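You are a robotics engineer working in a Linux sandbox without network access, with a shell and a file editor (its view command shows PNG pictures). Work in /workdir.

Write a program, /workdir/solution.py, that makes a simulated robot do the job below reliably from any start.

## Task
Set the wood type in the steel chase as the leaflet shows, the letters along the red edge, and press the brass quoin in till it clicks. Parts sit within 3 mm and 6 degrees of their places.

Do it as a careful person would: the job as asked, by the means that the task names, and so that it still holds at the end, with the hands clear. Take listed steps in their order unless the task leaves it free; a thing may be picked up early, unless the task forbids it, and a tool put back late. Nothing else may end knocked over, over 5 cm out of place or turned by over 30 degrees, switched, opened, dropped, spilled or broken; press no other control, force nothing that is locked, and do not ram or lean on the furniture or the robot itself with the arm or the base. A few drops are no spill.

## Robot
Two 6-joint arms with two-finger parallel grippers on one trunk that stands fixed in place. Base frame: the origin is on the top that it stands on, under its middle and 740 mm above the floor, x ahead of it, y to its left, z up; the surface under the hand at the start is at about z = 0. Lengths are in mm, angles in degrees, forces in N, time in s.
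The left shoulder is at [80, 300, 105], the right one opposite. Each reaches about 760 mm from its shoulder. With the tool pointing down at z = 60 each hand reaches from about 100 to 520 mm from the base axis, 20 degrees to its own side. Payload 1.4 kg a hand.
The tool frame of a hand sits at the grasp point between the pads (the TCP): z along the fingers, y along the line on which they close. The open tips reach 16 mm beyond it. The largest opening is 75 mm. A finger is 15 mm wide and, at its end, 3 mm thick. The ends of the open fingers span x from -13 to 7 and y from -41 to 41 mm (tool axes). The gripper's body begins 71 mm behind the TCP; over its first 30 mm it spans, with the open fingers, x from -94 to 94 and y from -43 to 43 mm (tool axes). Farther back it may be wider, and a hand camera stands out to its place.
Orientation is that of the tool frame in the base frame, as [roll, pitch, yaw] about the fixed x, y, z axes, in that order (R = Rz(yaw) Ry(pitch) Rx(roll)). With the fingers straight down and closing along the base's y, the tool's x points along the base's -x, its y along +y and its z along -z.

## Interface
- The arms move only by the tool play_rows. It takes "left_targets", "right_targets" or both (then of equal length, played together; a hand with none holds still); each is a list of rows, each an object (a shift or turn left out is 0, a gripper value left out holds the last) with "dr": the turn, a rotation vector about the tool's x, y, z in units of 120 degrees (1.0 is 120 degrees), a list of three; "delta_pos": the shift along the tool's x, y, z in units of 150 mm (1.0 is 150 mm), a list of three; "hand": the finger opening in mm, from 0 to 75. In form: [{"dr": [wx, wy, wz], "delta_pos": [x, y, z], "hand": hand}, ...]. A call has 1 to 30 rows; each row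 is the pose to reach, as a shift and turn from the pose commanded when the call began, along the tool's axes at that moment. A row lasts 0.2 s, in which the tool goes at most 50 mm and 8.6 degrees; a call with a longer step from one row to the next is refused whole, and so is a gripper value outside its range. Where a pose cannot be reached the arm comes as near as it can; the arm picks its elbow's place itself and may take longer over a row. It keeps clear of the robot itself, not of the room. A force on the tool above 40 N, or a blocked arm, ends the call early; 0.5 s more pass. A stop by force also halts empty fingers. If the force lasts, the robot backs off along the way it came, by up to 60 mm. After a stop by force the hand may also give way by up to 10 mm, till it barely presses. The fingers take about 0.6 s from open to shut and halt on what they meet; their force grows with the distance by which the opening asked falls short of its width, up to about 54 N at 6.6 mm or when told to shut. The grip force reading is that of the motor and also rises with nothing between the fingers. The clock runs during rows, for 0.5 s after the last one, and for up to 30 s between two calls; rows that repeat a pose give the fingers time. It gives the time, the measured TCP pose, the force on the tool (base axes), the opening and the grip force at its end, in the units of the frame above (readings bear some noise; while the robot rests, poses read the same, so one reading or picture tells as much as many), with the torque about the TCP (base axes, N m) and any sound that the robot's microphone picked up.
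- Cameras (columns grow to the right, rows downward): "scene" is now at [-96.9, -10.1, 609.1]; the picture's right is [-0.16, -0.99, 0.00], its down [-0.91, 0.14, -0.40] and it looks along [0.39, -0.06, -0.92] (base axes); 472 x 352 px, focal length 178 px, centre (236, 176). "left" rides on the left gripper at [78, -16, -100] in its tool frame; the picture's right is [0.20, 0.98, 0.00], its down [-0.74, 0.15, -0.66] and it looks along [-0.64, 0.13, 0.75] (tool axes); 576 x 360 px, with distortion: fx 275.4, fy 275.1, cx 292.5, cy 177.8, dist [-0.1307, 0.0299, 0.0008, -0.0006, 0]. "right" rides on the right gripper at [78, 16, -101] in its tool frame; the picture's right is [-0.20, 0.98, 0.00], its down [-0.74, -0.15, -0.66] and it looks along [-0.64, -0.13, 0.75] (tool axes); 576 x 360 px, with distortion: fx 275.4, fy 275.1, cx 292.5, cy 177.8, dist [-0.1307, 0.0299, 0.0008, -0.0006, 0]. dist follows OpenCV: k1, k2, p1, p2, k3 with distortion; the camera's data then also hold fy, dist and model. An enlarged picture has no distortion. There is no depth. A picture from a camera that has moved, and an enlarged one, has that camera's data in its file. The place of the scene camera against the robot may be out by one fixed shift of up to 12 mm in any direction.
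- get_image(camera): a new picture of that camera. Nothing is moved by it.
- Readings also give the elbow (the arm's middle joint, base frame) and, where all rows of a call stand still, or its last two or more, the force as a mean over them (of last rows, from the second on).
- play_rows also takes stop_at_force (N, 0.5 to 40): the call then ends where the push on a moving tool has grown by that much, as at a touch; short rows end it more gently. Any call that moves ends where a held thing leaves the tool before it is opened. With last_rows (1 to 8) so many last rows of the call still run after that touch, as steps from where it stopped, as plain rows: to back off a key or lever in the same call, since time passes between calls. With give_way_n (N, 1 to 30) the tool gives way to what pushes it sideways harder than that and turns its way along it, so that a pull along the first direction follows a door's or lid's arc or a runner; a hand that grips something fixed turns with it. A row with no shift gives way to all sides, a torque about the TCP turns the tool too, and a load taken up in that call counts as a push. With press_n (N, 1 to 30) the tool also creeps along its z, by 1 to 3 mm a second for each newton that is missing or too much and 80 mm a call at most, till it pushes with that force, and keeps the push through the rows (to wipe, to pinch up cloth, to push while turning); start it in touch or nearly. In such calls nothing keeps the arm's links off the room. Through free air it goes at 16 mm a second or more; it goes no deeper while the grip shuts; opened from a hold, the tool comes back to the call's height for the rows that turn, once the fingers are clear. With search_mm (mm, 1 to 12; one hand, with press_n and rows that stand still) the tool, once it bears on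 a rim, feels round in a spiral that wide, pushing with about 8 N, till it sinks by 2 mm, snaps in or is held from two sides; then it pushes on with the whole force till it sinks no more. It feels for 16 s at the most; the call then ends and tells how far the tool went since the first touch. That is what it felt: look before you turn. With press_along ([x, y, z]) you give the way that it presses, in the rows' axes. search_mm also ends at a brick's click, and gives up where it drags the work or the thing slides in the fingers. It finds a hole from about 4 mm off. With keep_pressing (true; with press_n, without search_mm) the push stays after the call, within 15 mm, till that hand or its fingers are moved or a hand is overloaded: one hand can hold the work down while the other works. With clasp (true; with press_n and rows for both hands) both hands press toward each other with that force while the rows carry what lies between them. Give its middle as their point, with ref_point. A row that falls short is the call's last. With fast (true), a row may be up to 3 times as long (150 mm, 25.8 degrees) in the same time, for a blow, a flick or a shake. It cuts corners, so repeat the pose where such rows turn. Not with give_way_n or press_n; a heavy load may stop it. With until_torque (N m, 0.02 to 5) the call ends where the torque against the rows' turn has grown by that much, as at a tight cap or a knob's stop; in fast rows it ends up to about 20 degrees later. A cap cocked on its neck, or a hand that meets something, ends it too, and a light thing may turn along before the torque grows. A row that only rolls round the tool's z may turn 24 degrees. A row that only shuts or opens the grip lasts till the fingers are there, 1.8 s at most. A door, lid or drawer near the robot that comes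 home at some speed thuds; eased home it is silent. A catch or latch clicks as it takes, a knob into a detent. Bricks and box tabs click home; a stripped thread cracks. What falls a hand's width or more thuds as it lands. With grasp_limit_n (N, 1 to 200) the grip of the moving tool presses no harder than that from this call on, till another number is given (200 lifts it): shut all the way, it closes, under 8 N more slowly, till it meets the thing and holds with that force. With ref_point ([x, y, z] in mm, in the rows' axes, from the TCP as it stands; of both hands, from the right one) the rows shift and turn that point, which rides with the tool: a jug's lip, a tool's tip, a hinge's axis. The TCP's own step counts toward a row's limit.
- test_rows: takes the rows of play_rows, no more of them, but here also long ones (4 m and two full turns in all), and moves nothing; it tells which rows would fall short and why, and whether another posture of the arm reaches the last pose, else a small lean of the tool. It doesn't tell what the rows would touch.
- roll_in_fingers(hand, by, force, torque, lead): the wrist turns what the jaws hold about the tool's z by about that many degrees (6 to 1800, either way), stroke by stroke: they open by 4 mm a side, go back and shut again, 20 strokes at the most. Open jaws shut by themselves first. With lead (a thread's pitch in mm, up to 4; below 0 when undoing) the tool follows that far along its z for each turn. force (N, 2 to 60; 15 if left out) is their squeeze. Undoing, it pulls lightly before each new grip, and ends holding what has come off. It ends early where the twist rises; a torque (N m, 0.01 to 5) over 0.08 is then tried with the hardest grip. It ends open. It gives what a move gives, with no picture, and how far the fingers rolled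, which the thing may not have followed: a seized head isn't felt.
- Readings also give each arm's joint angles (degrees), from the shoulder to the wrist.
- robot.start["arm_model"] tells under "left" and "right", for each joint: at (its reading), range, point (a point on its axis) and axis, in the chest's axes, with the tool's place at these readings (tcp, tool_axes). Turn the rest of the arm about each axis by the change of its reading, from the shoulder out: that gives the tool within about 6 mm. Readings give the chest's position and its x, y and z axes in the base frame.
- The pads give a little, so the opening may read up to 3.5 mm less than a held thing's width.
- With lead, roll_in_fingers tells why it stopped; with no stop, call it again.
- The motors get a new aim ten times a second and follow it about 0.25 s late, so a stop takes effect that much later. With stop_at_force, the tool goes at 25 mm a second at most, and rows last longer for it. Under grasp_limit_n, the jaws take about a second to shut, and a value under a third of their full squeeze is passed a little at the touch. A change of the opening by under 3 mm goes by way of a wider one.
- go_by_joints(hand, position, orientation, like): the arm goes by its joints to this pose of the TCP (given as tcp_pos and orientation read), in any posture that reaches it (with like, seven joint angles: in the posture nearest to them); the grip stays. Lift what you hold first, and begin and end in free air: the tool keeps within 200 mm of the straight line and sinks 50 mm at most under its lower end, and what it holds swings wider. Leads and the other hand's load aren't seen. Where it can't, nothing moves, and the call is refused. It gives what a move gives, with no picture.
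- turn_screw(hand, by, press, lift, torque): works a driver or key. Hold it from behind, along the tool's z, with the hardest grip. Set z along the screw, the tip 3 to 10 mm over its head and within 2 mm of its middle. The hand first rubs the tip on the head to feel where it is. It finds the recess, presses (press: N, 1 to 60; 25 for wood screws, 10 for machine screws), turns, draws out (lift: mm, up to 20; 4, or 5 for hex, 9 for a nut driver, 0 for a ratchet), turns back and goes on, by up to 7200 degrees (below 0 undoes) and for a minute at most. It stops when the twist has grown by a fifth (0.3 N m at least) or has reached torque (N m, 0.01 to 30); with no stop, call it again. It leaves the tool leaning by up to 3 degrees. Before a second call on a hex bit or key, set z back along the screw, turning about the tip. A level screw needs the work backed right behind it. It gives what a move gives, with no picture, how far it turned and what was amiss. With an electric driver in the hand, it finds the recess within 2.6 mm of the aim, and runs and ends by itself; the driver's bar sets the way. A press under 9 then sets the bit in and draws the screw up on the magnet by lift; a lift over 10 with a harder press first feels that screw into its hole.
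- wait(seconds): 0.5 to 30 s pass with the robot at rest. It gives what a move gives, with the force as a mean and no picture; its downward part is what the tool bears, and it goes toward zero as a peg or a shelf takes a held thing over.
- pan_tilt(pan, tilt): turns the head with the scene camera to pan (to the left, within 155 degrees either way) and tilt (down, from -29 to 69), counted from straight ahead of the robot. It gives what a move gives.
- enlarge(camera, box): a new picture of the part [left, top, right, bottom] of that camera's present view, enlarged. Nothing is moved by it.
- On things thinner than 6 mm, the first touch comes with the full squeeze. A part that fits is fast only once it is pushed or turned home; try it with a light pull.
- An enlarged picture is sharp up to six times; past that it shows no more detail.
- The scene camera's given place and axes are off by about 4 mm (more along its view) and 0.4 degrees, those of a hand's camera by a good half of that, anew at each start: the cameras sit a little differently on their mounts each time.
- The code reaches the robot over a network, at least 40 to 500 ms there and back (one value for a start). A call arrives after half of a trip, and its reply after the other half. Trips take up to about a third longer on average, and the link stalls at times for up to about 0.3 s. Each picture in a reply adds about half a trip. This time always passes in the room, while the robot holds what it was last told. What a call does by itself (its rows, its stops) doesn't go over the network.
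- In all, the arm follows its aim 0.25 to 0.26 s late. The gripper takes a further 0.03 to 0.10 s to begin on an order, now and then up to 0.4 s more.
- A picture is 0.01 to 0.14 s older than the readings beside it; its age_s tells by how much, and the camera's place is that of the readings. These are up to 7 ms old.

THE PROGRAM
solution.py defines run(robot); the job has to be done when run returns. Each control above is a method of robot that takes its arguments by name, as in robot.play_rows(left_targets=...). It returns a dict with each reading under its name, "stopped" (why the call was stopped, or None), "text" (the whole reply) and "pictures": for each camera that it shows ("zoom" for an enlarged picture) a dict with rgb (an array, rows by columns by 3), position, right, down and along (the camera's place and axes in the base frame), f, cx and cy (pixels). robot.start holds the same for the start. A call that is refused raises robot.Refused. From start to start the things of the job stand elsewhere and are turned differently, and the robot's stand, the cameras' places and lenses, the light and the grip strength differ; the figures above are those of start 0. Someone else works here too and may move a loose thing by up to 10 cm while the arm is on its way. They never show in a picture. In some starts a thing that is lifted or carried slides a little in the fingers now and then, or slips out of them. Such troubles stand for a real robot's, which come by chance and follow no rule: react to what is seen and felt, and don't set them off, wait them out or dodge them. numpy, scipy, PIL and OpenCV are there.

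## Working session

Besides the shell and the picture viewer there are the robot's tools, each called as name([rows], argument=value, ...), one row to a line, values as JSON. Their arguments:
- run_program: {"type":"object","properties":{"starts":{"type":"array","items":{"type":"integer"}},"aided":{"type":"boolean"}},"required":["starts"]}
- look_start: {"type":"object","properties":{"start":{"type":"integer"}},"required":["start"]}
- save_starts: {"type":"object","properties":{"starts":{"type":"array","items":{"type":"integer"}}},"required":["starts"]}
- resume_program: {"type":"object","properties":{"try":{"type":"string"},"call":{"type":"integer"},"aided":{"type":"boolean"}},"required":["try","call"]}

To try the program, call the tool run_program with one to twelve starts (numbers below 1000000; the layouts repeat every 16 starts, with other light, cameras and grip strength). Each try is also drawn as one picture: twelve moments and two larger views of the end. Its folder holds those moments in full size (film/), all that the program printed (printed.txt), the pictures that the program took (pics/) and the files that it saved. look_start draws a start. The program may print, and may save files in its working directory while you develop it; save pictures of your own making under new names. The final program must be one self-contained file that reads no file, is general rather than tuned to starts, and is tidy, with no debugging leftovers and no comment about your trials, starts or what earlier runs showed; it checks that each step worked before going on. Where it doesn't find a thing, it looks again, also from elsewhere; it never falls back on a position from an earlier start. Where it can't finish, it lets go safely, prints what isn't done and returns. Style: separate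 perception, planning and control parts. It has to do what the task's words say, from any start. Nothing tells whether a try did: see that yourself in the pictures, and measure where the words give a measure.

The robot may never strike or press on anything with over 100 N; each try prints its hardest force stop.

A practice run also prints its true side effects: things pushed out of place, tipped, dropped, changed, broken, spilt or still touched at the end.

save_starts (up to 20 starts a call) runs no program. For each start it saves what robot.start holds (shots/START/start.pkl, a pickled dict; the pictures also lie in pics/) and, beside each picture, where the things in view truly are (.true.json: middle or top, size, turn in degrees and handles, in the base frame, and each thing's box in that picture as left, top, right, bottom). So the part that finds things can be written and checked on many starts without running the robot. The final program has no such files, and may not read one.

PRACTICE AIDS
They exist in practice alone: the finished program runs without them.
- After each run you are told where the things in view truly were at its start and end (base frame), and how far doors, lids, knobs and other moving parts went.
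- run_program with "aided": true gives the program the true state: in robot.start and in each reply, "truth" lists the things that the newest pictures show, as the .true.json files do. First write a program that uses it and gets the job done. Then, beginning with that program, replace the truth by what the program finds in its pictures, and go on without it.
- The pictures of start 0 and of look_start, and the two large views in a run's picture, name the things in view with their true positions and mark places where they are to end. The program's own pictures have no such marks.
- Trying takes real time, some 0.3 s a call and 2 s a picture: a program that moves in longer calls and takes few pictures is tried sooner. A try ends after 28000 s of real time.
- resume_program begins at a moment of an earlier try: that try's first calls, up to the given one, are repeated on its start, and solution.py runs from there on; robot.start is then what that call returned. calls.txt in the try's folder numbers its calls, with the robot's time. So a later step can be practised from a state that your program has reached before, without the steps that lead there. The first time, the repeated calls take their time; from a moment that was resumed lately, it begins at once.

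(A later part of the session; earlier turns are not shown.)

```bash
cd /workdir && cat src/p3_things.py
```

```text
# ======================================================================================
# Perception: finding things and measuring their poses
# ======================================================================================

LEVEL = 20      # the height at which top views show things where they are
SIDES = [turn(90 * axis) for axis in (0 * EX, EX, -EX, 2 * EX, EY, -EY)]    # that a part may rest on


@dataclass(eq=False)
class Thing:
    """A thing where it was last seen."""
    kind: Kind
    pose: np.ndarray
    score: float = 0.0      # how well it matched its picture, up to 1
    range: float = 0.0      # and from how far that was taken

    @property
    def middle(self):
        return apply(self.pose, self.kind.middle)

    @property
    def corners(self):
        return apply(self.pose, box_corners(self.kind.low, self.kind.high))

    @property
    def tilt(self):
        return math.degrees(math.acos(np.clip(self.pose[2, 2], -1, 1)))

    @property
    def is_on_end(self):
        return not self.kind.is_block and abs(self.pose[2, 0]) > 0.7

    @property
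    def is_sure(self):
        return self.score > (0.72 if self.kind.is_block else 0.6)

    def distance(self, points):
        """How far points lie outside it; below 0 inside."""
        local = apply(inverse(self.pose), points)
        beyond = np.array([np.maximum(low - local, local - high) for low, high in self.kind.solids])
        return (norm(np.maximum(beyond, 0), axis=-1) + np.minimum(beyond.max(-1), 0)).min(0)


@dataclass
class Ground:
    """What parts rest on: the table, the mat, and level things on it."""
    mat: Mat
    supports: list = field(default_factory=list)

    def height(self, points):
        heights = np.where(self.mat.inset(points) > 0, MAT_TOP, 0.0)
        if self.supports and self.supports[0].distance(points).min() < 40:
            for thing in self.supports:
                local = apply(inverse(thing.pose), points)[..., :2]
                for low, high in thing.kind.solids:
                    over = ((local > low[:2] + 1) & (local < high[:2] - 1)).all(-1)
                    heights = np.maximum(heights, over * (thing.pose[2, 3] + high[2] + RELIEF * thing.kind.is_block))
        return heights

    def slopes_near(self, spot, reach):
        """The directions in which a part near this spot may lean."""
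        if self.supports and self.supports[0].distance(spot * [1, 1, 0] + MAT_TOP * EZ) < reach - 8:
            return [sign * axis for sign in (1, -1) for axis in self.supports[0].pose[:3, :2].T]
        return self.mat.borders_near(spot, reach)

    def underside(self, kind, pose):
        """The outline of the face that a thing lies on, and which of its points are corners."""
        axis = np.abs(pose[2, :3]).argmax()
        corners = box_corners(kind.low, kind.high - EZ * RELIEF * (kind.is_block and axis != 2))
        face = corners[corners[:, axis] == corners[(corners @ pose[2, :3]).argmin(), axis]][[0, 1, 3, 2]]
        shares = np.arange(0, 1, 1 / 160)[:, None, None]
        outline = (face + shares * (np.roll(face, -1, 0) - face)).transpose(1, 0, 2).reshape(-1, 3)
        return apply(pose, outline), np.arange(len(outline)) % 160 == 0

    def rested(self, kind, pose):
        """The pose raised or lowered till the thing touches the ground."""
        outline, _ = self.underside(kind, pose)
        return shifted(pose, EZ * (self.height(outline) - outline[:, 2]).max())

    def settled(self, kind, pose):
        """The pose tipped till the thing's middle can sink no lower, and whether its ground is uneven."""
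        for _ in range(3):
            outline, corner = self.underside(kind, pose)
            heights, middle = self.height(outline), apply(pose, kind.middle)
            if np.ptp(heights) == 0:
                up = pose[:3, np.abs(pose[2, :3]).argmax()]
                rotation = turn_onto(up * np.sign(up[2]), EZ) @ pose[:3, :3]
                return self.rested(kind, pose_of(middle - rotation @ kind.middle, rotation)), False
            used = corner | (heights != np.roll(heights, 1)) | (heights != np.roll(heights, -1))
            levers = np.c_[np.ones(used.sum()), (outline[used] - middle)[:, :2]]
            rise, along_x, along_y = linprog([1, 0, 0], -levers, (outline[:, 2] - heights)[used],
                                             bounds=[(None, None), (-0.3, 0.3), (-0.3, 0.3)]).x
            rotation = turn(np.degrees([along_y, -along_x, 0])) @ pose[:3, :3]
            pose = pose_of(middle + rise * EZ - rotation @ kind.middle, rotation)
            if math.hypot(along_x, along_y) < 0.02:
                break
        return pose, True


def is_behind(eye, points, low, high):
    """Which points lie behind a box as seen from the eye."""
    ways = points - eye
    shares = (np.array([low, high])[:, None] - eye) / np.where(ways == 0, 1e-9, ways)
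    return shares.min(0).max(-1) < np.minimum(shares.max(0).min(-1), 1 - 0.7 / norm(ways, axis=-1))


def unhidden(view, points, others):
    """Which points none of these things hides."""
    seen = np.ones(len(points), bool)
    for other in others:
        if norm(other.middle - points.mean(0)) < other.kind.width / 2 + np.ptp(points, axis=0).max() / 2 + 45:
            for low, high in other.kind.solids:
                seen &= ~is_behind(apply(inverse(other.pose), view.eye), apply(inverse(other.pose), points), low, high)
    return seen


def edges_in(view, kind, pose, others=()):
    """The edges of a thing that face the eye and that no other thing hides."""
    edges = kind.edges.at(pose)
    turned_to = edges.facing(view.eye).max(1) > np.where(edges.inked, 0.25, 0.04)
    return edges.only(turned_to & unhidden(view, edges.points, others))


def edge_pixels(view, edges):
    """Where edges lie in the picture, and their normals; on a glyph these point out of the ink."""
    pixels = view.project(edges.points)
    along = unit(view.project(edges.points + 0.1 * edges.tangents) - pixels)
    return pixels, along[:, ::-1] * [-1, 1]


def find_edges(view, edges, reach):
    """For each edge point: how many pixels along its normal the picture's edge lies, and its strength."""
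    pixels, normals = edge_pixels(view, edges)
    count = math.ceil(4 * reach) + 4
    offsets = np.arange(-count, count + 1) / 2
    track = pixels[:, None] + offsets[:, None] * normals[:, None]
    tones = sample(view.tones, track)
    steps = tones[:, 2:] - tones[:, :-2]
    strength = np.where(edges.inked[:, None], np.maximum(steps[..., 0], 0), norm(steps, axis=2))
    inner = strength[:, 2:-2]
    peaks = (inner >= strength[:, 1:-3]) & (inner >= strength[:, 3:-1])
    merit = peaks * inner / (inner + 0.08) * np.exp(-(offsets[3:-3] / reach) ** 2 / 2)
    rows, best = np.arange(len(pixels))[:, None], merit.argmax(1)[:, None]
    colours = sample(view.colours, track)[rows, best + np.arange(7)]
    change = colours[:, -1] - colours[:, 0]
    shares = ((colours - colours[:, :1]) * change[:, None]).sum(2) / ((change ** 2).sum(1, keepdims=True) + 1e-3)
    found = offsets[best[:, 0] + 3] + np.clip((0.5 - shares).sum(1) / 2, -1, 1)
    strength = (peaks * inner)[rows, best][:, 0] * view.shows(pixels + found[:, None] * normals)
    return found, strength / (strength + 0.03), pixels, normals


def fit(view, kind, pose, doubts, reach=2.5, others=(), ground=None):
    """Fits a pose to the picture. It is held to the given one within doubts (mm, degrees, or their
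    information matrix), or to one of rest where a ground is given. reach is the search in mm."""
    expected, scale = pose, view.scale(pose[:3, 3])
    for width in np.maximum(reach * scale * np.array([1, 0.8, 0.6, 0.45, 0.3, 0.2, 0.15]), 1):
        edges = edges_in(view, kind, pose, others)
        if len(edges.points) < 10:
            break
        found, weights, pixels, normals = find_edges(view, edges, width)
        gradient = np.stack([((view.project(edges.points + 0.1 * axis) - pixels) * normals).sum(1) * 10
                             for axis in np.eye(3)], 1)
        slope = np.c_[gradient, np.radians(np.cross(edges.points - pose[:3, 3], gradient))]
        if ground:
            expected, uneven = ground.settled(kind, pose)
            lean = 0.6 if kind.is_block else 0.25
            doubts = [3, 3, 0.3, lean, lean, 5] if uneven else [3, 3, 0.05, 0.1, 0.1, 5]
        prior, step = doubts if np.ndim(doubts) == 2 else spread(doubts), np.zeros(6)
        for _ in range(3):
            weighted = slope.T * weights / (1 + ((found - slope @ step) / (0.7 * width)) ** 2) ** 2
            step = np.linalg.solve(weighted @ slope + prior, weighted @ found + prior @ step_between(pose, expected))
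        pose = nudged(pose, step)
    return Thing(kind, pose, match(view, kind, pose, others), norm(pose[:3, 3] - view.eye))


def fit_resting(view, kind, pose, ground, others=(), reach=2.5):
    """Fits a thing that lies still."""
    return fit(view, kind, ground.settled(kind, pose)[0], None, reach, others, ground)


def fit_in_chase(view, part, home, others):
    """Fits a part that was left on the chase's floor near the pose home, or that rides on something there."""
    x, y, _ = apply(inverse(home), part.pose[:3, 3])
    starts = [home @ pose_of([x * part.kind.is_block, near, 0]) for near in (y, y - 2.5, y + 2.5)]
    axes = np.kron(np.eye(2), home[:3, :3])
    doubts = axes @ spread([3 if part.kind.is_block else 0.1, 3, 0.1, 0.2, 0.2, 4]) @ axes.T
    flat = max((fit(view, part.kind, start, doubts, 1.5, others) for start in starts), key=lambda thing: thing.score)
    raised = max((fit(view, part.kind, start, [3, 3, 4, 6, 6, 4], 2.5, others)
                  for start in (flat.pose, part.pose, shifted(flat.pose, 5 * EZ))), key=lambda thing: thing.score)
    trace('   flat/raised', round(flat.score, 2), round(raised.score, 2), step_between(flat.pose, raised.pose).round(1))
    return raised if raised.score > flat.score + 0.08 and flat.score < (0.85 if part.kind.is_block else 0.52) else flat


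def fit_held(view, kind, tool, expected):
    """Fits a part in the fingers. A picture says little of depth, so the part is taken to be as
    expected unless it has plainly slid or swung."""
    axes = np.kron(np.eye(2), tool[:3, :3])
    doubts = axes @ spread([4, 0.5, 4, 1, 8, 1]) @ axes.T
    seen = fit(view, kind, expected, doubts, 2)
    if not seen.is_sure:
        pinch = tool @ pose_of(EZ * (TIP - 4))
        starts = [shifted(nudged(pinch, np.r_[0, 0, 0, swing * tool[:3, 1]]) @ inverse(pinch) @ expected, -sink * EZ)
                  for swing in (0, -10, 10, -22, 22, -38, 38) for sink in (0, 4, 8)]
        seen = max([seen] + [fit(view, kind, start, doubts, 2) for start in starts], key=lambda thing: thing.score)
    slide = seen.middle - apply(expected, kind.middle)
    across = slide @ unit(np.cross(seen.middle - view.eye, tool[:3, 1]))
    swing = step_between(expected, seen.pose)[3:] @ tool[:3, 1]
    moved = np.greater(np.abs([across, swing]), (1.8, 3.5) if kind.is_block else (3.2, 2.2)).any()
    trace('fit_held', round(seen.score, 2), (slide @ tool[:3, :3]).round(1), 'across', round(across, 1), 'swing', round(swing, 1))
    return seen if seen.score > 0.4 and moved else Thing(kind, expected, seen.score)


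def glyph_misfit(view, part):
    """How far the picture's edges lie off the glyph's, in mm, once shift, stretch and blur are allowed for."""
    edges = edges_in(view, part.kind, part.pose)
    edges = edges.only(edges.inked)
    found, weights, pixels, normals = find_edges(view, edges, 0.45 * view.scale(part.middle))
    slope = np.stack([((view.project(edges.points + 0.1 * axis) - pixels) * normals).sum(1) * 10
                      for axis in part.pose[:3, :2].T], 1)
    x, y, _ = apply(inverse(part.pose), edges.points).T[..., None]
    causes, trusted = np.c_[slope, slope * x, slope * y, np.ones(len(slope))], weights
    for _ in range(4):
        misses = found - causes @ np.linalg.lstsq(causes * trusted[:, None], found * trusted, rcond=None)[0]
        trusted = weights / (1 + misses ** 2)
    return np.average(np.minimum(np.abs(misses) / norm(slope, axis=1), 0.35), weights=weights ** 2 + 1e-6)


def right_way_round(view, part):
    """The part as it is or half turned, whichever its glyph bears out; an S is nearly the same both ways."""
    ways = [fit(view, part.kind, pose, [2, 2, 0.1, 0.1, 0.1, 0.5], 1.2) for pose in (part.pose, part.pose @ HALF_TURN)]
    plain, turned = (glyph_misfit(view, way) for way in ways)
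    trace('   S misfit', round(plain, 3), round(turned, 3))
    return replace(part, pose=part.pose @ HALF_TURN) if turned < 0.85 * plain else part


def glyph_match(view, kind, pose, others=()):
    """Correlation of the glyph with the picture, and the share of the face that it rests on."""
    points, ink = kind.face
    eye = apply(inverse(pose), view.eye)
    if unit(eye - EZ * kind.height)[2] < 0.2:
        return 0.0, 0.0
    behind = points + (points - eye) * RELIEF / (eye[2] - kind.height)
    world = apply(pose, points)
    pixels = view.project(world)
    used = ((np.abs(behind[..., :2]) < kind.high[:2] - 0.5).all(2) | (ink > 0.5)) & view.shows(pixels)
    used &= unhidden(view, world.reshape(-1, 3), others).reshape(used.shape)
    if used.mean() < 0.3:
        return 0.0, 0.0
    ink = cv2.GaussianBlur(ink, (0, 0), 1.6 / view.scale(pose[:3, 3]))[used]
    warmth = sample(view.tones[..., 0], pixels)[used]
    ink, warmth = ink - ink.mean(), warmth - warmth.mean()
    return -np.mean(ink * warmth) / (ink.std() + 1e-3) / math.hypot(warmth.std(), 0.035), used.mean()


def slit_match(view, pose, others):
    """How plainly the quoin's slit shows, up to 1; it passes where its top is out of sight."""
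    x, y = np.meshgrid(np.arange(-48, 49, 4), np.arange(-4.5, 4.6, 0.5))
    points = apply(pose, np.dstack([x, y, np.full(x.shape, QUOIN.height)]))
    pixels = view.project(points)
    shown = view.shows(pixels).all(0) & unhidden(view, points[9], others)
    if unit(view.eye - points[9, 12]) @ pose[:3, 2] < 0.35 or shown.sum() < 5:
        return 0.9
    warmth = np.median(sample(view.tones[..., 0], pixels)[:, shown], 1)
    return np.clip((min(warmth[:5].max(), warmth[-5:].max()) - warmth[5:-5].min()) / 0.1, 0, 1)


def body_match(view, kind, pose, others, inked):
    """The share of a thing's outline that is filled with its colour, or with ink if that should show."""
    high = np.r_[kind.high[:2], kind.body]
    low = kind.low + EZ * (kind is QUOIN) * (QUOIN.TAPER - 1)
    points = apply(pose, raster(*map(np.linspace, low + 1.2, high - 1.2, (12, 4, 4))))
    pixels = view.project(points)[None]
    shown = view.shows(pixels[0]) & unhidden(view, points, others)
    warmth, _, purple = sample(view.tones, pixels)[0][shown].T
    if kind is STRIP:
        fitting = (purple + 0.06 * warmth > 0) & (warmth > 0.1) & (purple < 0.25)
    elif kind is QUOIN:
        fitting = (purple + 0.2 * warmth < 0.02) & (warmth > -0.2)
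    else:
        fitting = (warmth > (-0.2 if inked else 0.25)) & ((purple > -0.26) & (purple < 0.25) | (kind is CHASE))
        if kind.is_block and np.sum(warmth > 0.3) < 0.12 * len(warmth):
            return 0.0
    return min(fitting.mean() / 0.9, 1) if shown.mean() > 0.25 else 0.0


def match(view, kind, pose, others=()):
    """How well a pose explains the picture: near 1 for the right one, under 0.5 for most others."""
    edges = edges_in(view, kind, pose, others)
    edges = edges.only(~edges.inked & view.shows(view.project(edges.points)))
    if len(edges.points) < 15:
        return 0.0
    tolerance = max(1.0, 0.5 * view.scale(pose[:3, 3]))
    found, weights, _, _ = find_edges(view, edges, 1.5 * tolerance)
    score = np.average(weights * np.exp(-(found / tolerance) ** 2 / 2), weights=np.where(edges.facing(view.eye).min(1) > 0, 0.4, 1))
    if kind is QUOIN:
        score *= 0.6 + 0.4 * slit_match(view, pose, others)
    if kind.is_block:
        glyph, share = glyph_match(view, kind, pose, others)
        score = 0.3 * score + 0.7 * glyph if share else 0.8 * score
    inked = kind is CHASE or (view.eye - apply(pose, EZ * kind.height)) @ pose[:3, 2] > 0
    return score * body_match(view, kind, pose, others, inked) ** 2


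class Finder:
    """Tries out poses of things about a spot of a top view."""

    STEP = 2        # pixels between the places tried
    BORDER = 110

    def __init__(self, top, ground):
        self.top, self.ground = top, ground

    @cached_property
    def responses(self):
        """How strong the edges of each direction are about each place: any edges, then those of ink."""
        top = self.top
        off_mat = cv2.dilate((~top.blue).astype(np.uint8), np.ones((3, 3))) * top.clear
        across, down = (cv2.Sobel(top.tones, cv2.CV_32F, dx, 1 - dx, scale=1 / 8) * off_mat[..., None] for dx in (1, 0))
        xx, yy, xy = (across ** 2).sum(2), (down ** 2).sum(2), (across * down).sum(2)
        plain = self._responses(np.sqrt(xx + yy), np.arctan2(2 * xy, xx - yy) / 2, 8, 0.025)
        inked = self._responses(np.hypot(across[..., 0], down[..., 0]), np.arctan2(down[..., 0], across[..., 0]), 16, 0.04)
        return np.pad(np.array(plain + inked), [(0, 0)] + [(self.BORDER, self.BORDER)] * 2)

    def _responses(self, strength, angle, count, half):
        strength, bins = (strength ** 2 / (strength ** 2 + half ** 2)).astype(np.float32), np.round(angle * 8 / np.pi) % count
        near = [cv2.dilate(strength * (bins == k), np.ones((3, 3)))[::self.STEP, ::self.STEP] for k in range(count)]
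        wide = [np.maximum(near[k], 0.75 * np.maximum(near[k - 1], near[(k + 1) % count])) for k in range(count)]
        return [cv2.GaussianBlur(each, (0, 0), 0.6) - 0.25 * np.mean(near, 0) for each in wide]

    def slide(self, kind, pose, reach):
        """The best merit of a pose shifted sideways by up to reach, and that pose."""
        edges = edges_in(self.top, kind, pose)
        edges = edges.only(slice(None, None, len(edges.points) // 110 + 1))
        pixels, normals = edge_pixels(self.top, edges)
        bins = np.round(np.arctan2(normals[:, 1], normals[:, 0]) * 8 / np.pi).astype(int)
        mm = self.STEP / self.top.scale(EZ * LEVEL)
        half = round(reach / mm)
        windows = np.lib.stride_tricks.sliding_window_view(self.responses, (2 * half + 1,) * 2, (1, 2))
        columns, rows = np.clip(np.round(pixels / self.STEP).astype(int) + self.BORDER - half, 0, np.array(windows.shape[2:0:-1]) - 1).T
        merits = windows[np.where(edges.inked, 8 + bins % 16, bins % 8), rows, columns].mean(0)
        place = np.array(np.unravel_index(merits.argmax(), merits.shape))
        return merits.max(), shifted(pose, np.r_[(half - place) * mm, 0])

    def stances(self, kind, spot, fallen):
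        """The ways in which a thing may rest near a spot: flat, or leaning on an edge."""
        sides = SIDES[1:6 if kind.is_block else 4 if kind is QUOIN else 2] if fallen else SIDES[:1]
        leans = [np.eye(3)]
        for outward in self.ground.slopes_near(spot, max(kind.width, kind.depth) / 2 + 14):
            leans += [turn(np.cross(EZ, outward) * angle) for angle in ((12, 21, 30) if kind.is_block else (5,))]
        step = 4 if not kind.is_block else 9 if kind is WORD else 12
        for side, lean, yaw in itertools.product(sides, leans, range(0, 180 if kind.reversible else 360, step)):
            rotation = lean @ turn(EZ * yaw) @ side
            yield pose_of(np.r_[spot[:2], 0] - rotation @ kind.middle, rotation)

    def guesses(self, kind, spot, fallen, count):
        """The most promising poses of a thing that covers this spot."""
        tried, heights = [], self.ground.height(spot + [[0, 0, 0], *(BALL[::3] * 12)])
        heights = [heights[0], heights.min()]
        for pose in self.stances(kind, spot, fallen):
            lowest = (pose[2, :3] * np.array([kind.low, kind.high])).min(0).sum() + pose[2, 3]
            flat = np.abs(pose[2, :3]).max() > 0.999
            pose[2, 3] += heights[0 if flat else 1] - lowest
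            tried.append(self.slide(kind, pose, max(16, kind.width * 0.45)))
        return [pose for _, pose in sorted(tried, key=lambda each: -each[0])[:count]]


def odd_spots(top, scene):
    """Which pixels of a top view may show a part: they stand out from the mat, the table or the chase."""
    places = top.on_level(np.dstack(np.meshgrid(*map(np.arange, top.size))), MAT_TOP)
    inset, (warmth, _, purple) = scene.mat.inset(places), np.moveaxis(top.tones, 2, 0)
    grey = np.uint8((np.abs(warmth) < 0.24) & (inset < -3) | ~top.clear)
    _, patches, sizes, _ = cv2.connectedComponentsWithStats(cv2.morphologyEx(grey, cv2.MORPH_OPEN, np.ones((5, 5))))
    robot = cv2.dilate(np.uint8((patches > 0) & (sizes[patches, cv2.CC_STAT_AREA] > 2000)), np.ones((11, 11))) > 0
    table = (inset < -4) & ~robot & (warmth > 0.25)
    warm_near = cv2.blur(np.float32((warmth > 0.3) & (purple < 0.25) & (inset > 1.5)), (31, 31)) > 0.08
    odd = (inset > 1.5) & ~top.blue & warm_near & (purple < 0.25)
    if table.sum() > 500:
        departure = norm((top.tones - np.median(top.tones[table], 0)) / [0.22, 0.2, 0.07], axis=2)
        sharp = norm(cv2.morphologyEx(top.tones, cv2.MORPH_GRADIENT, np.ones((3, 3))), axis=2) > 0.1
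        near_sharp = cv2.dilate(np.uint8(sharp & (inset < -4) & ~robot), np.ones((13, 13))) > 0
        odd |= (inset < -2.5) & (departure > 1) & near_sharp & ~robot & (places[..., 0] < scene.leaflet_foot - 6)
    if scene.chase:
        odd &= (scene.chase.distance(places) > 8) | (warmth > 0.3)
    return cv2.morphologyEx(np.uint8(odd & top.clear), cv2.MORPH_OPEN, np.ones((3, 3)))


def identify(finder, view, spot, scene, hunch=None):
    """The thing that best explains what lies at a spot; hunch is what was taken to lie there."""
    missing = scene.missing

    def merit(thing):
        return thing.score - 0.1 * (thing.tilt > 135) - 0.03 * (thing.tilt > 45) - 0.06 * (thing.kind not in missing)

    def fits(kinds, fallen):
        return [fit_resting(view, kind, pose, finder.ground, scene.things)
                for kind in kinds for pose in finder.guesses(kind, spot, fallen, 2 + fallen)]

    found = fits(scene.unset_kinds, False)
    if hunch:
        found.append(fit_resting(view, hunch.kind, hunch.pose, finder.ground, scene.things))
    best = max(found, key=merit)
    if best.score < 0.62 or not best.kind.is_block:
        found += fits([kind for kind in scene.unset_kinds if kind is best.kind or kind in missing and best.score < 0.62], True)
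    return max(found, key=merit)


def find_parts(finder, view, scene):
    """Adds the parts in a top view that aren't known yet; they are measured in the view it was made of."""
    top = finder.top
    odd, scale = odd_spots(top, scene), top.scale(EZ * LEVEL)

    def strike_out(points, margin):
        hull = cv2.convexHull(np.clip(top.project(points), -9000, 9000).astype(np.int32))
        cv2.fillConvexPoly(odd, hull, 0)
        cv2.polylines(odd, [hull], True, 0, round(2 * margin * scale))

    for part in scene.loose + scene.placed:
        strike_out(part.corners, 5)
    for _ in range(30):
        mass = cv2.GaussianBlur(odd.astype(np.float32), (0, 0), 6 * scale)
        if mass.max() < 0.17 or not scene.unset_kinds:
            break
        spot = top.on_level(np.unravel_index(mass.argmax(), mass.shape)[::-1], LEVEL)
        best = identify(finder, view, spot, scene)
        trace('seed', spot.round(), round(mass.max(), 2), best.kind.name, round(best.score, 2), best.middle.round(), round(best.tilt))
        if scene.admits(best):
            scene.loose.append(best)
            strike_out(best.corners, 5)
        strike_out(spot + 8 * BALL, 3)


def is_in_plain_view(view, part):
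    shown = view.shows(view.project(part.corners)) & (part.corners @ view.pose[:3, 2] > view.eye @ view.pose[:3, 2])
    return shown.all() and view.scale(part.middle) > 0.9 and unit(view.eye - part.middle)[2] > 0.55


def is_gone(view, part, others):
    """Whether the view plainly shows that a part isn't where it was."""
    return (is_in_plain_view(view, part)
            and fit(view, part.kind, part.pose, [2, 2, 1, 2, 2, 3], 2.5, others).score < min(0.3, 0.6 * part.score))


def find_chase(top):
    """The chase, found by its red edge."""
    red = np.uint8((top.tones[..., 2] > 0.3) & top.clear)
    found = []
    for outline in cv2.findContours(red, cv2.RETR_EXTERNAL, cv2.CHAIN_APPROX_NONE)[0]:
        middle, sides, angle = cv2.minAreaRect(top.on_level(outline[:, 0], MAT_TOP + WALL)[:, :2].astype(np.float32))
        if max(sides) > 100:
            for yaw in angle + 90 * (sides[1] > sides[0]) + np.array([0, 180]):
                pose = pose_of([*middle, MAT_TOP], turn(EZ * yaw)) @ pose_of(-EY * (OPENING[1] / 2 + 5.5))
                found.append(fit(top, CHASE, pose, [20, 20, 0.01, 0.01, 0.01, 20], 3))
    return max((chase for chase in found if chase.score > 0.45), key=lambda chase: chase.score, default=None)
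```

```bash
cd /workdir && cat src/p5_kinematics.py src/p6_plans.py
```

```text
# ======================================================================================
# Planning: the arm's kinematics
# ======================================================================================

JOINTS = [0, 1, 3, 4, 5, 6]     # of the seven that are reported, the third never moves


class Trouble(Exception):
    """A step didn't go as planned."""


class Kinematics:
    """A base turn, three parallel joints, and a wrist whose two axes cross."""

    def __init__(self, model, chest):
        self.home_angles = np.array(model["at"])[JOINTS]
        self.limits = np.array(model["range"])[JOINTS]
        self.points = apply(chest, np.array(model["point"])[JOINTS])
        self.axes = unit(np.array(model["axis"])[JOINTS] @ chest[:3, :3].T)
        tool_axes = Rotation.from_matrix(np.array(model["tool_axes"]).T).as_matrix()
        self.home = chest @ pose_of(model["tcp"], tool_axes)
        self.wrist = self.points[5] + self.axes[5] * ((self.points[4] - self.points[5]) @ self.axes[5])

    def chain(self, angles):
        """The tool's pose, and each joint's point and axis."""
        moved, points, axes = np.eye(4), [], []
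        for point, axis, angle in zip(self.points, self.axes, angles - self.home_angles):
            points.append(apply(moved, point))
            axes.append(moved[:3, :3] @ axis)
            rotation = turn(axis * angle)
            moved = moved @ pose_of(point - rotation @ point, rotation)
        return moved @ self.home, np.array(points), np.array(axes)

    def forward(self, angles):
        return self.chain(angles)[0]

    def jacobian(self, angles):
        """The tool's step for a degree of each joint."""
        tool, points, axes = self.chain(angles)
        return np.vstack([np.radians(np.cross(axes, tool[:3, 3] - points)).T, axes.T])

    def folded(self, heading):
        """Joint angles with the hand drawn in to the base, and the base turned to this heading."""
        position = self.points[0] * [1, 1, 0] + turn(EZ * heading) @ [190, 0, 135]
        return self.solve(pose_of(position, upright(180 + heading)))

    def bones(self, angles):
        """The arm and its hand as rods with round ends: start, end, radius."""
        tool, (base, shoulder, elbow, bend, sway, _), axes = self.chain(angles)
        over = unit(np.cross(bend - elbow, axes[2]))
        hand = apply(tool, [[-44, 0, -165], [-44, 0, -105], [70, 0, -108], [-62, -30, -88], [-62, 30, -88],
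                            [-12, -44, -55], [-12, 44, -55], [0, -40, 8], [0, 40, 8]])
        return [(base * [1, 1, 0], base * [1, 1, 0] + 60 * EZ, 42), (shoulder, shoulder, 50), (shoulder, elbow, 42),
                (elbow, elbow + 50 * over + 0.25 * (bend - elbow), 52), (elbow + 45 * over, bend, 42),
                (bend, sway, 46), (hand[0], hand[1], 42), (hand[1], hand[2], 30), (hand[3], hand[4], 32),
                (hand[5], hand[6], 24), (hand[5], hand[7], 12), (hand[6], hand[8], 12)]

    def balls(self, angles):
        """The same as a string of balls: centre, radius, and whether it is one of the outer links."""
        return np.array([[*(start + (end - start) * share), radius, 3 <= index <= 6]
                         for index, (start, end, radius) in enumerate(self.bones(angles))
                         for share in np.linspace(0, 1, int(norm(end - start) / 45) + 2)])

    def base_gap(self, angles, points):
        """How far points of the hand keep from the arm's own foot and shoulder."""
        points = points - self.points[0] * [1, 1, 0]
        shoulder = turn(EZ * angles[0]) @ [12, 0, self.points[1, 2]]
        to_foot = norm(np.maximum(np.c_[norm(points[:, :2], axis=1) - 40, points[:, 2] - 62], 0), axis=1)
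        return min(to_foot.min(), norm(points - shoulder, axis=1).min() - 64)

    def solve(self, tool):
        """The elbow-up joint angles for a tool pose, limits aside; None beyond the arm's length."""
        (base, shoulder, elbow, bend, _, _), (up, side, _, _, sway, roll) = self.points, self.axes
        motion = tool @ inverse(self.home)
        wrist = apply(motion, self.wrist)
        heading = angle_about(up, self.wrist - base, wrist - base)
        back = turn(-up * heading)
        wrist, rest = base + back @ (wrist - base), back @ motion[:3, :3]
        level = np.cross(sway, side)
        sideways = np.clip(side @ rest @ roll, -1, 1)
        swayed = side * sideways + level * np.sign(level @ roll) * math.sqrt(1 - sideways ** 2)
        swing, pitch = angle_about(sway, roll, swayed), angle_about(side, swayed, rest @ roll)
        spin = angle_about(roll, side, turn(-sway * swing) @ turn(-side * pitch) @ rest @ side)
        reach = wrist - turn(side * pitch) @ (self.wrist - bend) - shoulder
        upper, lower = elbow - shoulder, bend - elbow
        cosine = (reach @ reach - upper @ upper - lower @ lower) / (2 * norm(upper) * norm(lower))
        if abs(cosine) > 1:
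            return None
        fold = math.degrees(math.acos(cosine)) - angle_about(side, upper, lower)
        lift = angle_about(side, upper + turn(side * fold) @ lower, reach)
        angles = self.home_angles + [heading, lift, fold, pitch - lift - fold, swing, spin]
        return (angles + 180) % 360 - 180

    def room(self, angles):
        """Degrees left to the nearest joint limit, or to an arm too straight or folded to be steady."""
        if angles is None:
            return -180
        return min((angles - self.limits[:, 0]).min(), (self.limits[:, 1] - angles).min(),
                   angles[2] - 22, 170 - angles[2])

    def sweep(self, start, end):
        """Joint angles, a row apart, of a swing in which the tool's height changes evenly."""
        heights = self.forward(start)[2, 3], self.forward(end)[2, 3]
        probes = [self.forward(start + (end - start) * k / 8) for k in range(9)]
        rates = np.max([gap_between(a, b) for a, b in zip(probes, probes[1:])], 0) * 8
        count = math.ceil(max(rates[0] / 36, rates[1] / 6.3, 1))
        path = []
        for share in np.interp(np.arange(1, count + 3), [0, 2, count, count + 2], [0, 1 / count, 1 - 1 / count, 1]) \
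                if count > 2 else np.arange(1, count + 1) / count:
            angles = start + (end - start) * share
            tool = self.forward(angles)
            tool[2, 3] = heights[0] + (heights[1] - heights[0]) * share
            level = self.solve(tool)
            path.append(angles if level is None else level)
        return path
# ======================================================================================
# Planning: where the arms may go, and how each part gets to its place
# ======================================================================================

CARRY = 46          # height of a carried part's underside over the table
HOVER = 45          # how far back from a grasp the hand stops to look
STEEPEST = 38       # the most that the hand leans near the table
SET_TIPS = 12       # height of the fingertips on a part that is to be set: they clear the chase


@dataclass
class Slot:
    """A place in the forme; its pose is in the chase's frame."""
    kind: Kind
    row: int
    pose: np.ndarray
    ends_row: bool

    def offset(self, part, chase):
        """The step from the slot to a part, in the chase's axes."""
        pose = inverse(chase.pose) @ part.pose
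        return step_between(self.pose, pose @ HALF_TURN if self.kind.reversible and pose[0, 0] < 0 else pose)

    def lag(self, part, chase):
        """How far a part has yet to be pushed toward the red edge; None unless it stands ready for that."""
        x, y, z, *lean, yaw = self.offset(part, chase)
        level = z < 12 and norm(lean) < 9 if self.kind is QUOIN else z < 2.5 and norm(lean) < 4.5
        if level and -2.5 < x < (2.5 if self.ends_row else 6) and -16 < y < 3 and abs(yaw) < 9:
            return self.kind.width / 2 * math.radians(max(abs(yaw) - 0.7, 0)) - y
        return None


def forme_slots():
    slots, far = [], OPENING[1] / 2
    for index, row in enumerate(FORME):
        left = -OPENING[0] / 2
        for count, kind in enumerate(row, 1):
            slots.append(Slot(kind, index, pose_of([left + kind.width / 2, far - kind.depth / 2, FLOOR]), count == len(row)))
            left += kind.width
        far -= row[0].depth
    return slots


SLOTS = forme_slots()


@dataclass
class Grasp:
    """A hold on a part: the tool's pose in the part's frame, and the width between the fingers."""
    arm: "Arm"
    pose: np.ndarray
    width: float
    opening: float = 0.0    # of the fingers on their way in and out
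    cost: float = 0.0


@dataclass
class Move:
    """A grasp, and where the part is put down for another one; None where it goes into the chase."""
    grasp: Grasp
    rest: np.ndarray
    cost: float


@lru_cache
def hand_points(opening):
    """Points all over the fingers, the hand's body and its camera."""
    points = [raster(np.linspace(-100, -4, 9), np.linspace(-44, 44, 9), [-67, -96, -125]),
              raster(np.linspace(10, 88, 7), np.linspace(-22, 22, 3), [-92, -112])]
    levels, backs, thicks = np.array(FINGER[::-1]).T
    for z in np.r_[np.arange(TIP, -20, -4), -28, -37, -46, -60]:
        back, thick = np.interp(z, levels, backs), np.interp(z, levels, thicks)
        xs = np.linspace(back, FINGER_FRONT, round((FINGER_FRONT - back) / 6) + 1)
        points.append(raster(xs, np.outer([1, -1], [opening / 2, opening / 2 + thick]).ravel(), [z]))
    return np.vstack(points)


def lean_of(tool):
    return math.degrees(math.acos(np.clip(-tool[2, 2], -1, 1)))


def backed(tool, distance):
    return shifted(tool, -distance * tool[:3, 2])


def steepest(part):
    """The most that a hand at this part leans."""
    return 64 if part.is_on_end else STEEPEST


def hover_over(tool):
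    if lean_of(tool) > STEEPEST + 10:
        return backed(tool, HOVER + 10)
    return shifted(backed(tool, HOVER / 2), EZ * HOVER / 2)


class Space:
    """A map of how high things stand, widened by margins."""

    LOW, SHAPE, CELL = np.array([-300, -900]), (600, 900), 2.0
    MARGINS = (2, 6, 12)

    def __init__(self, scene, postures, without=None):
        """postures are the joint angles at which each arm stands while the other one moves."""
        self.idle = {arm: other.kinematics.balls(angles) for arm in postures
                     for other, angles in postures.items() if other is not arm}
        self.effort = 0     # poses looked at
        heights = np.zeros(self.SHAPE, np.float32)
        solids = [scene.mat.corners]
        for thing in scene.around(without):
            berth = np.array([0, 10, 10]) * thing.is_on_end
            solids += [apply(thing.pose, box_corners(low - berth, high + berth)) for low, high in thing.kind.solids]
        solids += [box_corners(*solid) for solid in STAND]
        for points in sorted(solids, key=lambda points: points[:, 2].max()):
            cells = np.round(16 * (points[:, 1::-1] - self.LOW[::-1]) / self.CELL).astype(np.int32)
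            cv2.fillConvexPoly(heights, cv2.convexHull(cells), points[:, 2].max(), shift=4)
        x = self.LOW[0] + self.CELL * np.arange(self.SHAPE[0])
        heights = np.maximum(heights, np.float32((x - scene.leaflet_foot) * LEAFLET_SLOPE)[:, None])
        self.maps = [cv2.dilate(heights, cv2.getStructuringElement(cv2.MORPH_ELLIPSE, (margin + 1,) * 2)) + min(margin, 7)
                     for margin in self.MARGINS]

    def _cells(self, points):
        cells = np.clip(np.round((points[:, :2] - self.LOW) / self.CELL), 0, np.subtract(self.SHAPE, 1))
        return tuple(cells.astype(int).T)

    def heights(self, points):
        return self.maps[0][self._cells(points)]

    def margin(self, points):
        """The widest of the margins that all these points keep; 0 for none."""
        cells = self._cells(points)
        return max((margin for margin, heights in zip(self.MARGINS, self.maps) if (points[:, 2] > heights[cells]).all()), default=0)

    def has_room(self, kind, rest):
        """Whether a part can be put down on the mat at this pose."""
        return self.margin(apply(rest, kind.edges.points) + 8 * EZ) >= 6

    def pose_cost(self, arm, tool, opening, carried=None):
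        """How awkward a pose of the tool is; infinite where it can't be taken."""
        self.effort += 1
        if arm.kinematics.room(arm.kinematics.solve(tool)) < -8:
            return math.inf
        hand = hand_points(round(opening))
        if carried is not None:
            hand = np.vstack([hand, carried])
        margin = self.margin(apply(tool, hand))
        if not margin:
            return math.inf
        angles = arm.solve(tool)
        room = arm.kinematics.room(angles)
        if room < 3:
            return math.inf
        to_base = arm.kinematics.base_gap(angles, apply(arm.kinematics.forward(angles), hand))
        balls = arm.kinematics.balls(angles)
        links = apply(tool @ inverse(arm.kinematics.forward(angles)), balls[balls[:, 4] > 0, :3])
        skin = (links[:, None] + BALL * balls[balls[:, 4] > 0, 3, None, None]).reshape(-1, 3)
        others = self.idle[arm]
        to_other = (norm(balls[:, None, :3] - others[:, :3], axis=2) - balls[:, None, 3] - others[:, 3]).min()
        if to_base < 1 or to_other < 10 or not self.margin(skin):
            return math.inf
        reach = norm(tool[:2, 3] - arm.kinematics.points[0, :2])
        return (3 / margin + 6 / room + 20 / (to_base + 3) + (lean_of(tool) / 40) ** 2 + (max(reach - 400, 0) / 110) ** 2)

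    def route(self, arm, target, opening, carried=None):
        """Joint angles along a free way to a pose: straight, over the top, or drawn in to the base."""
        start, end = arm.angles, arm.angles_for(target)
        ends = arm.pose, target
        base = arm.kinematics.points[0]

        def drawn_in(tool, height):
            heading = unit((tool[:3, 3] - base) * [1, 1, 0])
            upright = turn_onto(tool[:3, 2], -EZ) @ tool[:3, :3]
            return pose_of(base * [1, 1, 0] + 270 * heading + height * EZ, upright)

        detours = [[], *([shifted(tool, EZ * rise) for tool in ends] for rise in (25, 60)),
                   [drawn_in(ends[0], 110)], [drawn_in(ends[1], 110)], [drawn_in(tool, 110) for tool in ends],
                   [shifted(ends[0], EZ * 40), *(drawn_in(tool, 150) for tool in ends), shifted(ends[1], EZ * 40)]]
        for limit in (2.5, math.inf):
            for detour in detours:
                stops = [start, *map(arm.solve, detour), end]
                if any(arm.kinematics.room(angles) < 1 for angles in stops[1:-1]):
                    continue
                path = [angles for a, b in zip(stops, stops[1:]) for angles in arm.kinematics.sweep(a, b)]
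                costs = [self.pose_cost(arm, arm.pose_at(angles), opening if row > 2 else max(opening, arm.opening), carried)
                         for row, angles in enumerate(path)]
                if max(costs[1:], default=0) < min(limit + max(costs[0], costs[-1]), math.inf):
                    return path
        raise Trouble(f"the {arm.side} arm has no free way")


def tool_axes(closing, approach):
    return np.array([np.cross(closing, approach), closing, approach]).T


def setting_grasps(arm, kind):
    """The holds by which an arm sets a part: across its depth, with the fingers clear of its left neighbour."""
    facing = -arm.outward
    if kind.is_block:
        offset = max((13.5 if facing > 0 else 8) - kind.width / 2, 0)
    else:
        offset = 10 * facing        # so that the hand's camera sees one end
    pose = pose_of([offset, 0, SET_TIPS + 3 * (kind is QUOIN) + TIP], tool_axes(-EY * facing, -EZ))
    poses = [pose, HALF_TURN @ pose] if kind.reversible else [pose]
    return [Grasp(arm, pose, kind.depth) for pose in poses]


def setting_costs(space, chase, arms, slot):
    """How awkward a slot is for each arm that reaches it."""
    tools = {arm: shifted(chase.pose @ slot.pose @ setting_grasps(arm, slot.kind)[0].pose, EZ * 45) for arm in arms}
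    costs = {arm: 1.5 * space.pose_cost(arm, tool, slot.kind.depth) for arm, tool in tools.items()}
    return {arm: cost for arm, cost in costs.items() if cost < math.inf}


def moving_grasps(arm, part, thorough):
    """Holds across either of a part's level sides, with the hand upright or leaning. They are at its
    middle; the thorough ones also higher up, and toward the ends of a long part."""
    kind = part.kind
    upward = np.abs(part.pose[2, :3]).argmax()
    down = -np.eye(3)[upward] * np.sign(part.pose[2, upward])
    sizes = kind.high - kind.low
    leans = (0, -20, 20, -STEEPEST, STEEPEST) + (-50, 50) * thorough
    rises, offsets = (0, 0.2 * sizes[upward]), (0,) if kind.is_block else (10, 35, -35)
    if part.is_on_end:
        leans, rises, offsets = (-70, -62, -52, 52, 62, 70), (10, 30), (0,)
    elif upward == 1 and not kind.is_block:
        rises = np.add(rises, 4 - sizes[upward] / 2)
    for axis, sign, lean, rise, offset in itertools.product(range(3), (1, -1), leans, rises[:1 + thorough], offsets[:1 + 2 * thorough]):
        if axis != upward and sizes[axis] < 60:
            closing = sign * np.eye(3)[axis]
            approach = turn(closing * lean) @ down
            tips = EZ * (kind.height if axis == 2 else kind.body) / 2 - approach * (1 + abs(lean) / 15)
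            tips = tips - rise * down + offset * np.cross(closing, down)
            yield Grasp(arm, pose_of(tips - TIP * approach, tool_axes(closing, approach)), sizes[axis],
                        cost=1.5 * (rise > rises[0]) + 1.5 * (abs(offset) > 10))


def can_set(arm, kind, grasp):
    """Whether a hold, as it has turned out, is near enough to one for setting."""
    steps = [step_between(planned.pose, grasp) for planned in setting_grasps(arm, kind)]
    return any(abs(x) < (4 if kind.is_block else 15) and -3.5 < z < 5 and norm(swing) < 12 for x, _, z, *swing in steps)


def put_down_pose(kind, rest, grasp, ground):
    """How a part is held as it is let go to fall into a pose of rest; None where it wouldn't."""
    tool = rest @ grasp
    excess = lean_of(tool) - steepest(Thing(kind, rest))
    if excess > (18 if kind.is_block else 6):
        return None
    if excess > 0 and kind.is_block:
        rest = nudged(rest, np.r_[0, 0, 0, unit(np.cross(tool[:3, 2], -EZ)) * excess])
    return ground.rested(kind, rest)


class Planner:
    """Finds the fewest moves that bring a part to its slot or, with no slot, out of the way."""

    EFFORT = 8000       # poses that are looked at for each number of moves

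    def __init__(self, scene, postures, part, slot, barred=()):
        self.scene, self.arms, self.part, self.kind, self.slot = scene, list(postures), part, part.kind, slot
        self.space, self.barred = Space(scene, postures, part), barred
        self.setters = setting_costs(self.space, scene.chase, self.arms, slot) if slot else {}
        self.onward = {}

    def priced(self, grasp, pose):
        """The grasp with its opening, and the cost added that it has for a part at this pose."""
        tool, best = pose @ grasp.pose, replace(grasp, cost=math.inf)
        if lean_of(tool) > steepest(Thing(self.kind, pose)) + 8 or any(
                arm is grasp.arm and np.less(gap_between(tool, failed), (8, 8)).all() for arm, failed in self.barred):
            return best
        for room, penalty in ((12, 0), (6, 1)):
            opening = grasp.width + room
            if best.cost > penalty + 1.5:
                cost = self.space.pose_cost(grasp.arm, tool, opening) + penalty
                if cost < best.cost:
                    best = replace(grasp, opening=opening, cost=cost)
        if best.cost < math.inf:
            best.cost += grasp.cost + 0.3 * self.space.pose_cost(grasp.arm, hover_over(tool), best.opening)
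        return best

    def direct(self, pose):
        moves = [Move(grasp, None, grasp.cost + cost) for arm, cost in self.setters.items()
                 for grasp in (self.priced(grasp, pose) for grasp in setting_grasps(arm, self.kind))]
        return min(moves, key=lambda move: move.cost, default=Move(None, None, math.inf))

    @cached_property
    def spots(self):
        """Free places on the mat, the handy ones first."""
        cells = apply(self.scene.mat.pose, raster(range(-110, 111, 20), range(-360, 361, 20), [0]))
        radius = norm(self.kind.high[:2])
        free = np.min([thing.distance(cells + 8 * EZ) for thing in self.scene.around(self.part)], 0)
        free = np.minimum(free, self.scene.mat.inset(cells) + 15) - radius
        merit = np.minimum(free, 55) - 0.12 * norm(cells - self.scene.chase.middle, axis=1) - 0.05 * norm(cells - self.part.middle, axis=1)
        spots = []
        for index in np.argsort(-merit):
            if free[index] > (12 if self.kind.is_block else -35) and all(norm(cells[index] - spot) > 55 for spot in spots):
                spots.append(cells[index])
        return spots[:14]

    def rests(self, upright):
        """Poses of rest at the free places."""
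        sides = SIDES[:1] if upright else SIDES[::-1] if self.slot else SIDES[:4 + 2 * self.kind.is_block]
        for spot, side, yaw in itertools.product(self.spots, sides, range(0, 360, 30)):
            rotation = turn(EZ * yaw) @ side
            lowest = (rotation[2] * np.array([self.kind.low, self.kind.high])).min(0).sum()
            yield pose_of(spot - rotation @ self.kind.middle * [1, 1, 0] - EZ * lowest, rotation)

    def relay(self, grasps, relays, patience):
        """The cheapest putting down from one of these grasps, as the first of so many.
        patience is the number of rests that are still tried once one will do."""
        best, tried = Move(None, None, math.inf), 0
        for index, rest in enumerate(self.rests(relays == 1) if grasps else ()):
            tried += best.cost < math.inf
            if tried > patience or self.space.effort > self.EFFORT:
                break
            limit = steepest(Thing(self.kind, rest)) + (18 if self.kind.is_block else 6)
            fitting = [grasp for grasp in grasps if lean_of(rest @ grasp.pose) < limit]
            if not fitting or not self.space.has_room(self.kind, rest):
                continue
            for grasp in fitting:
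                if grasp.cost + self.onward.get((index, relays), 0) + 0.5 > best.cost:
                    break
                down = self.priced(grasp, put_down_pose(self.kind, rest, grasp.pose, self.scene.ground))
                if down.cost < best.cost:
                    if (index, relays) not in self.onward:
                        self.onward[index, relays] = self.best(rest, relays - 1).cost if self.slot else 0
                    cost = down.cost + self.onward[index, relays]
                    if cost < best.cost:
                        best = Move(replace(grasp, opening=min(grasp.opening, down.opening)), rest, cost)
        return best

    def best(self, pose, relays):
        """The cheapest first move of those that set the part after so many puttings down."""
        if not relays:
            return self.direct(pose)
        first = pose is self.part.pose
        grasps = [self.priced(grasp, pose) for arm in self.arms
                  for grasp in moving_grasps(arm, Thing(self.kind, pose), first)]
        grasps = sorted((grasp for grasp in grasps if grasp.cost < math.inf), key=lambda grasp: grasp.cost)
        return self.relay(grasps[:30], relays, 60 if first and relays == 1 else 0)

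    def next_move(self):
        """The move to make next; None where there is none."""
        best = Move(None, None, math.inf)
        for relays in range(4 if self.setters else 0 if self.slot else 3):
            if best.cost > 5 * relays + 2 and (relays < 2 or best.cost == math.inf):
                self.space.effort = 0
                move = self.best(self.part.pose, relays)
                move.cost += 3 * relays
                best = min(best, move, key=lambda move: move.cost)
        return best if best.cost < math.inf else None

    def next_rest(self, grasp):
        """Where to put down the part that is held so; None where there is no place."""
        for relays in (1, 2, 3):
            self.space.effort = 0
            move = self.relay([grasp], relays, 60 if relays == 1 else 0)
            if move.cost < math.inf:
                return move
        return None


def blockers(scene, postures, part, slot, barred):
    """The loose parts in the way of the hand that would take this one, were they not there."""
    move = Planner(replace(scene, loose=[part]), postures, part, slot, barred).next_move()
    if not move:
        return []
    hand = apply(part.pose @ move.grasp.pose, hand_points(round(move.grasp.opening)))
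    gaps = {other: other.distance(hand).min() for other in scene.loose if other is not part}
    return sorted((other for other in gaps if gaps[other] < 30), key=gaps.get)


def clear_spots(scene, arm):
    """Bare places on the mat in easy reach of an arm, the best first."""
    cells = apply(scene.mat.pose, raster(range(-100, 101, 20), range(-340, 341, 20), [0]))
    free = np.min([scene.mat.inset(cells)] + [thing.distance(cells) for thing in scene.things], 0)
    reach = norm((cells - arm.kinematics.points[0])[:, :2], axis=1)
    merit = np.minimum(free, 90) - 0.2 * np.abs(reach - 320) - 0.1 * norm(cells - scene.mat.pose[:3, 3], axis=1)
    return cells[np.argsort(-merit)][:72:12]


def viewpoints(space, arms, spot):
    """Arms and tool poses from which a hand's camera looks down on a spot, the handiest first."""
    found = []
    for arm, heading, lean in itertools.product(arms, range(0, 360, 45), (-20, 0, 20)):
        rotation = upright(heading) @ turn(EY * lean)
        tool = pose_of(spot - rotation @ (arm.mount[:3, 3] + [-85, 0, 225]), rotation)
        found.append((space.pose_cost(arm, tool, 75), arm, tool))
    return [(arm, tool) for cost, arm, tool in sorted(found, key=lambda each: each[0]) if cost < math.inf]
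```

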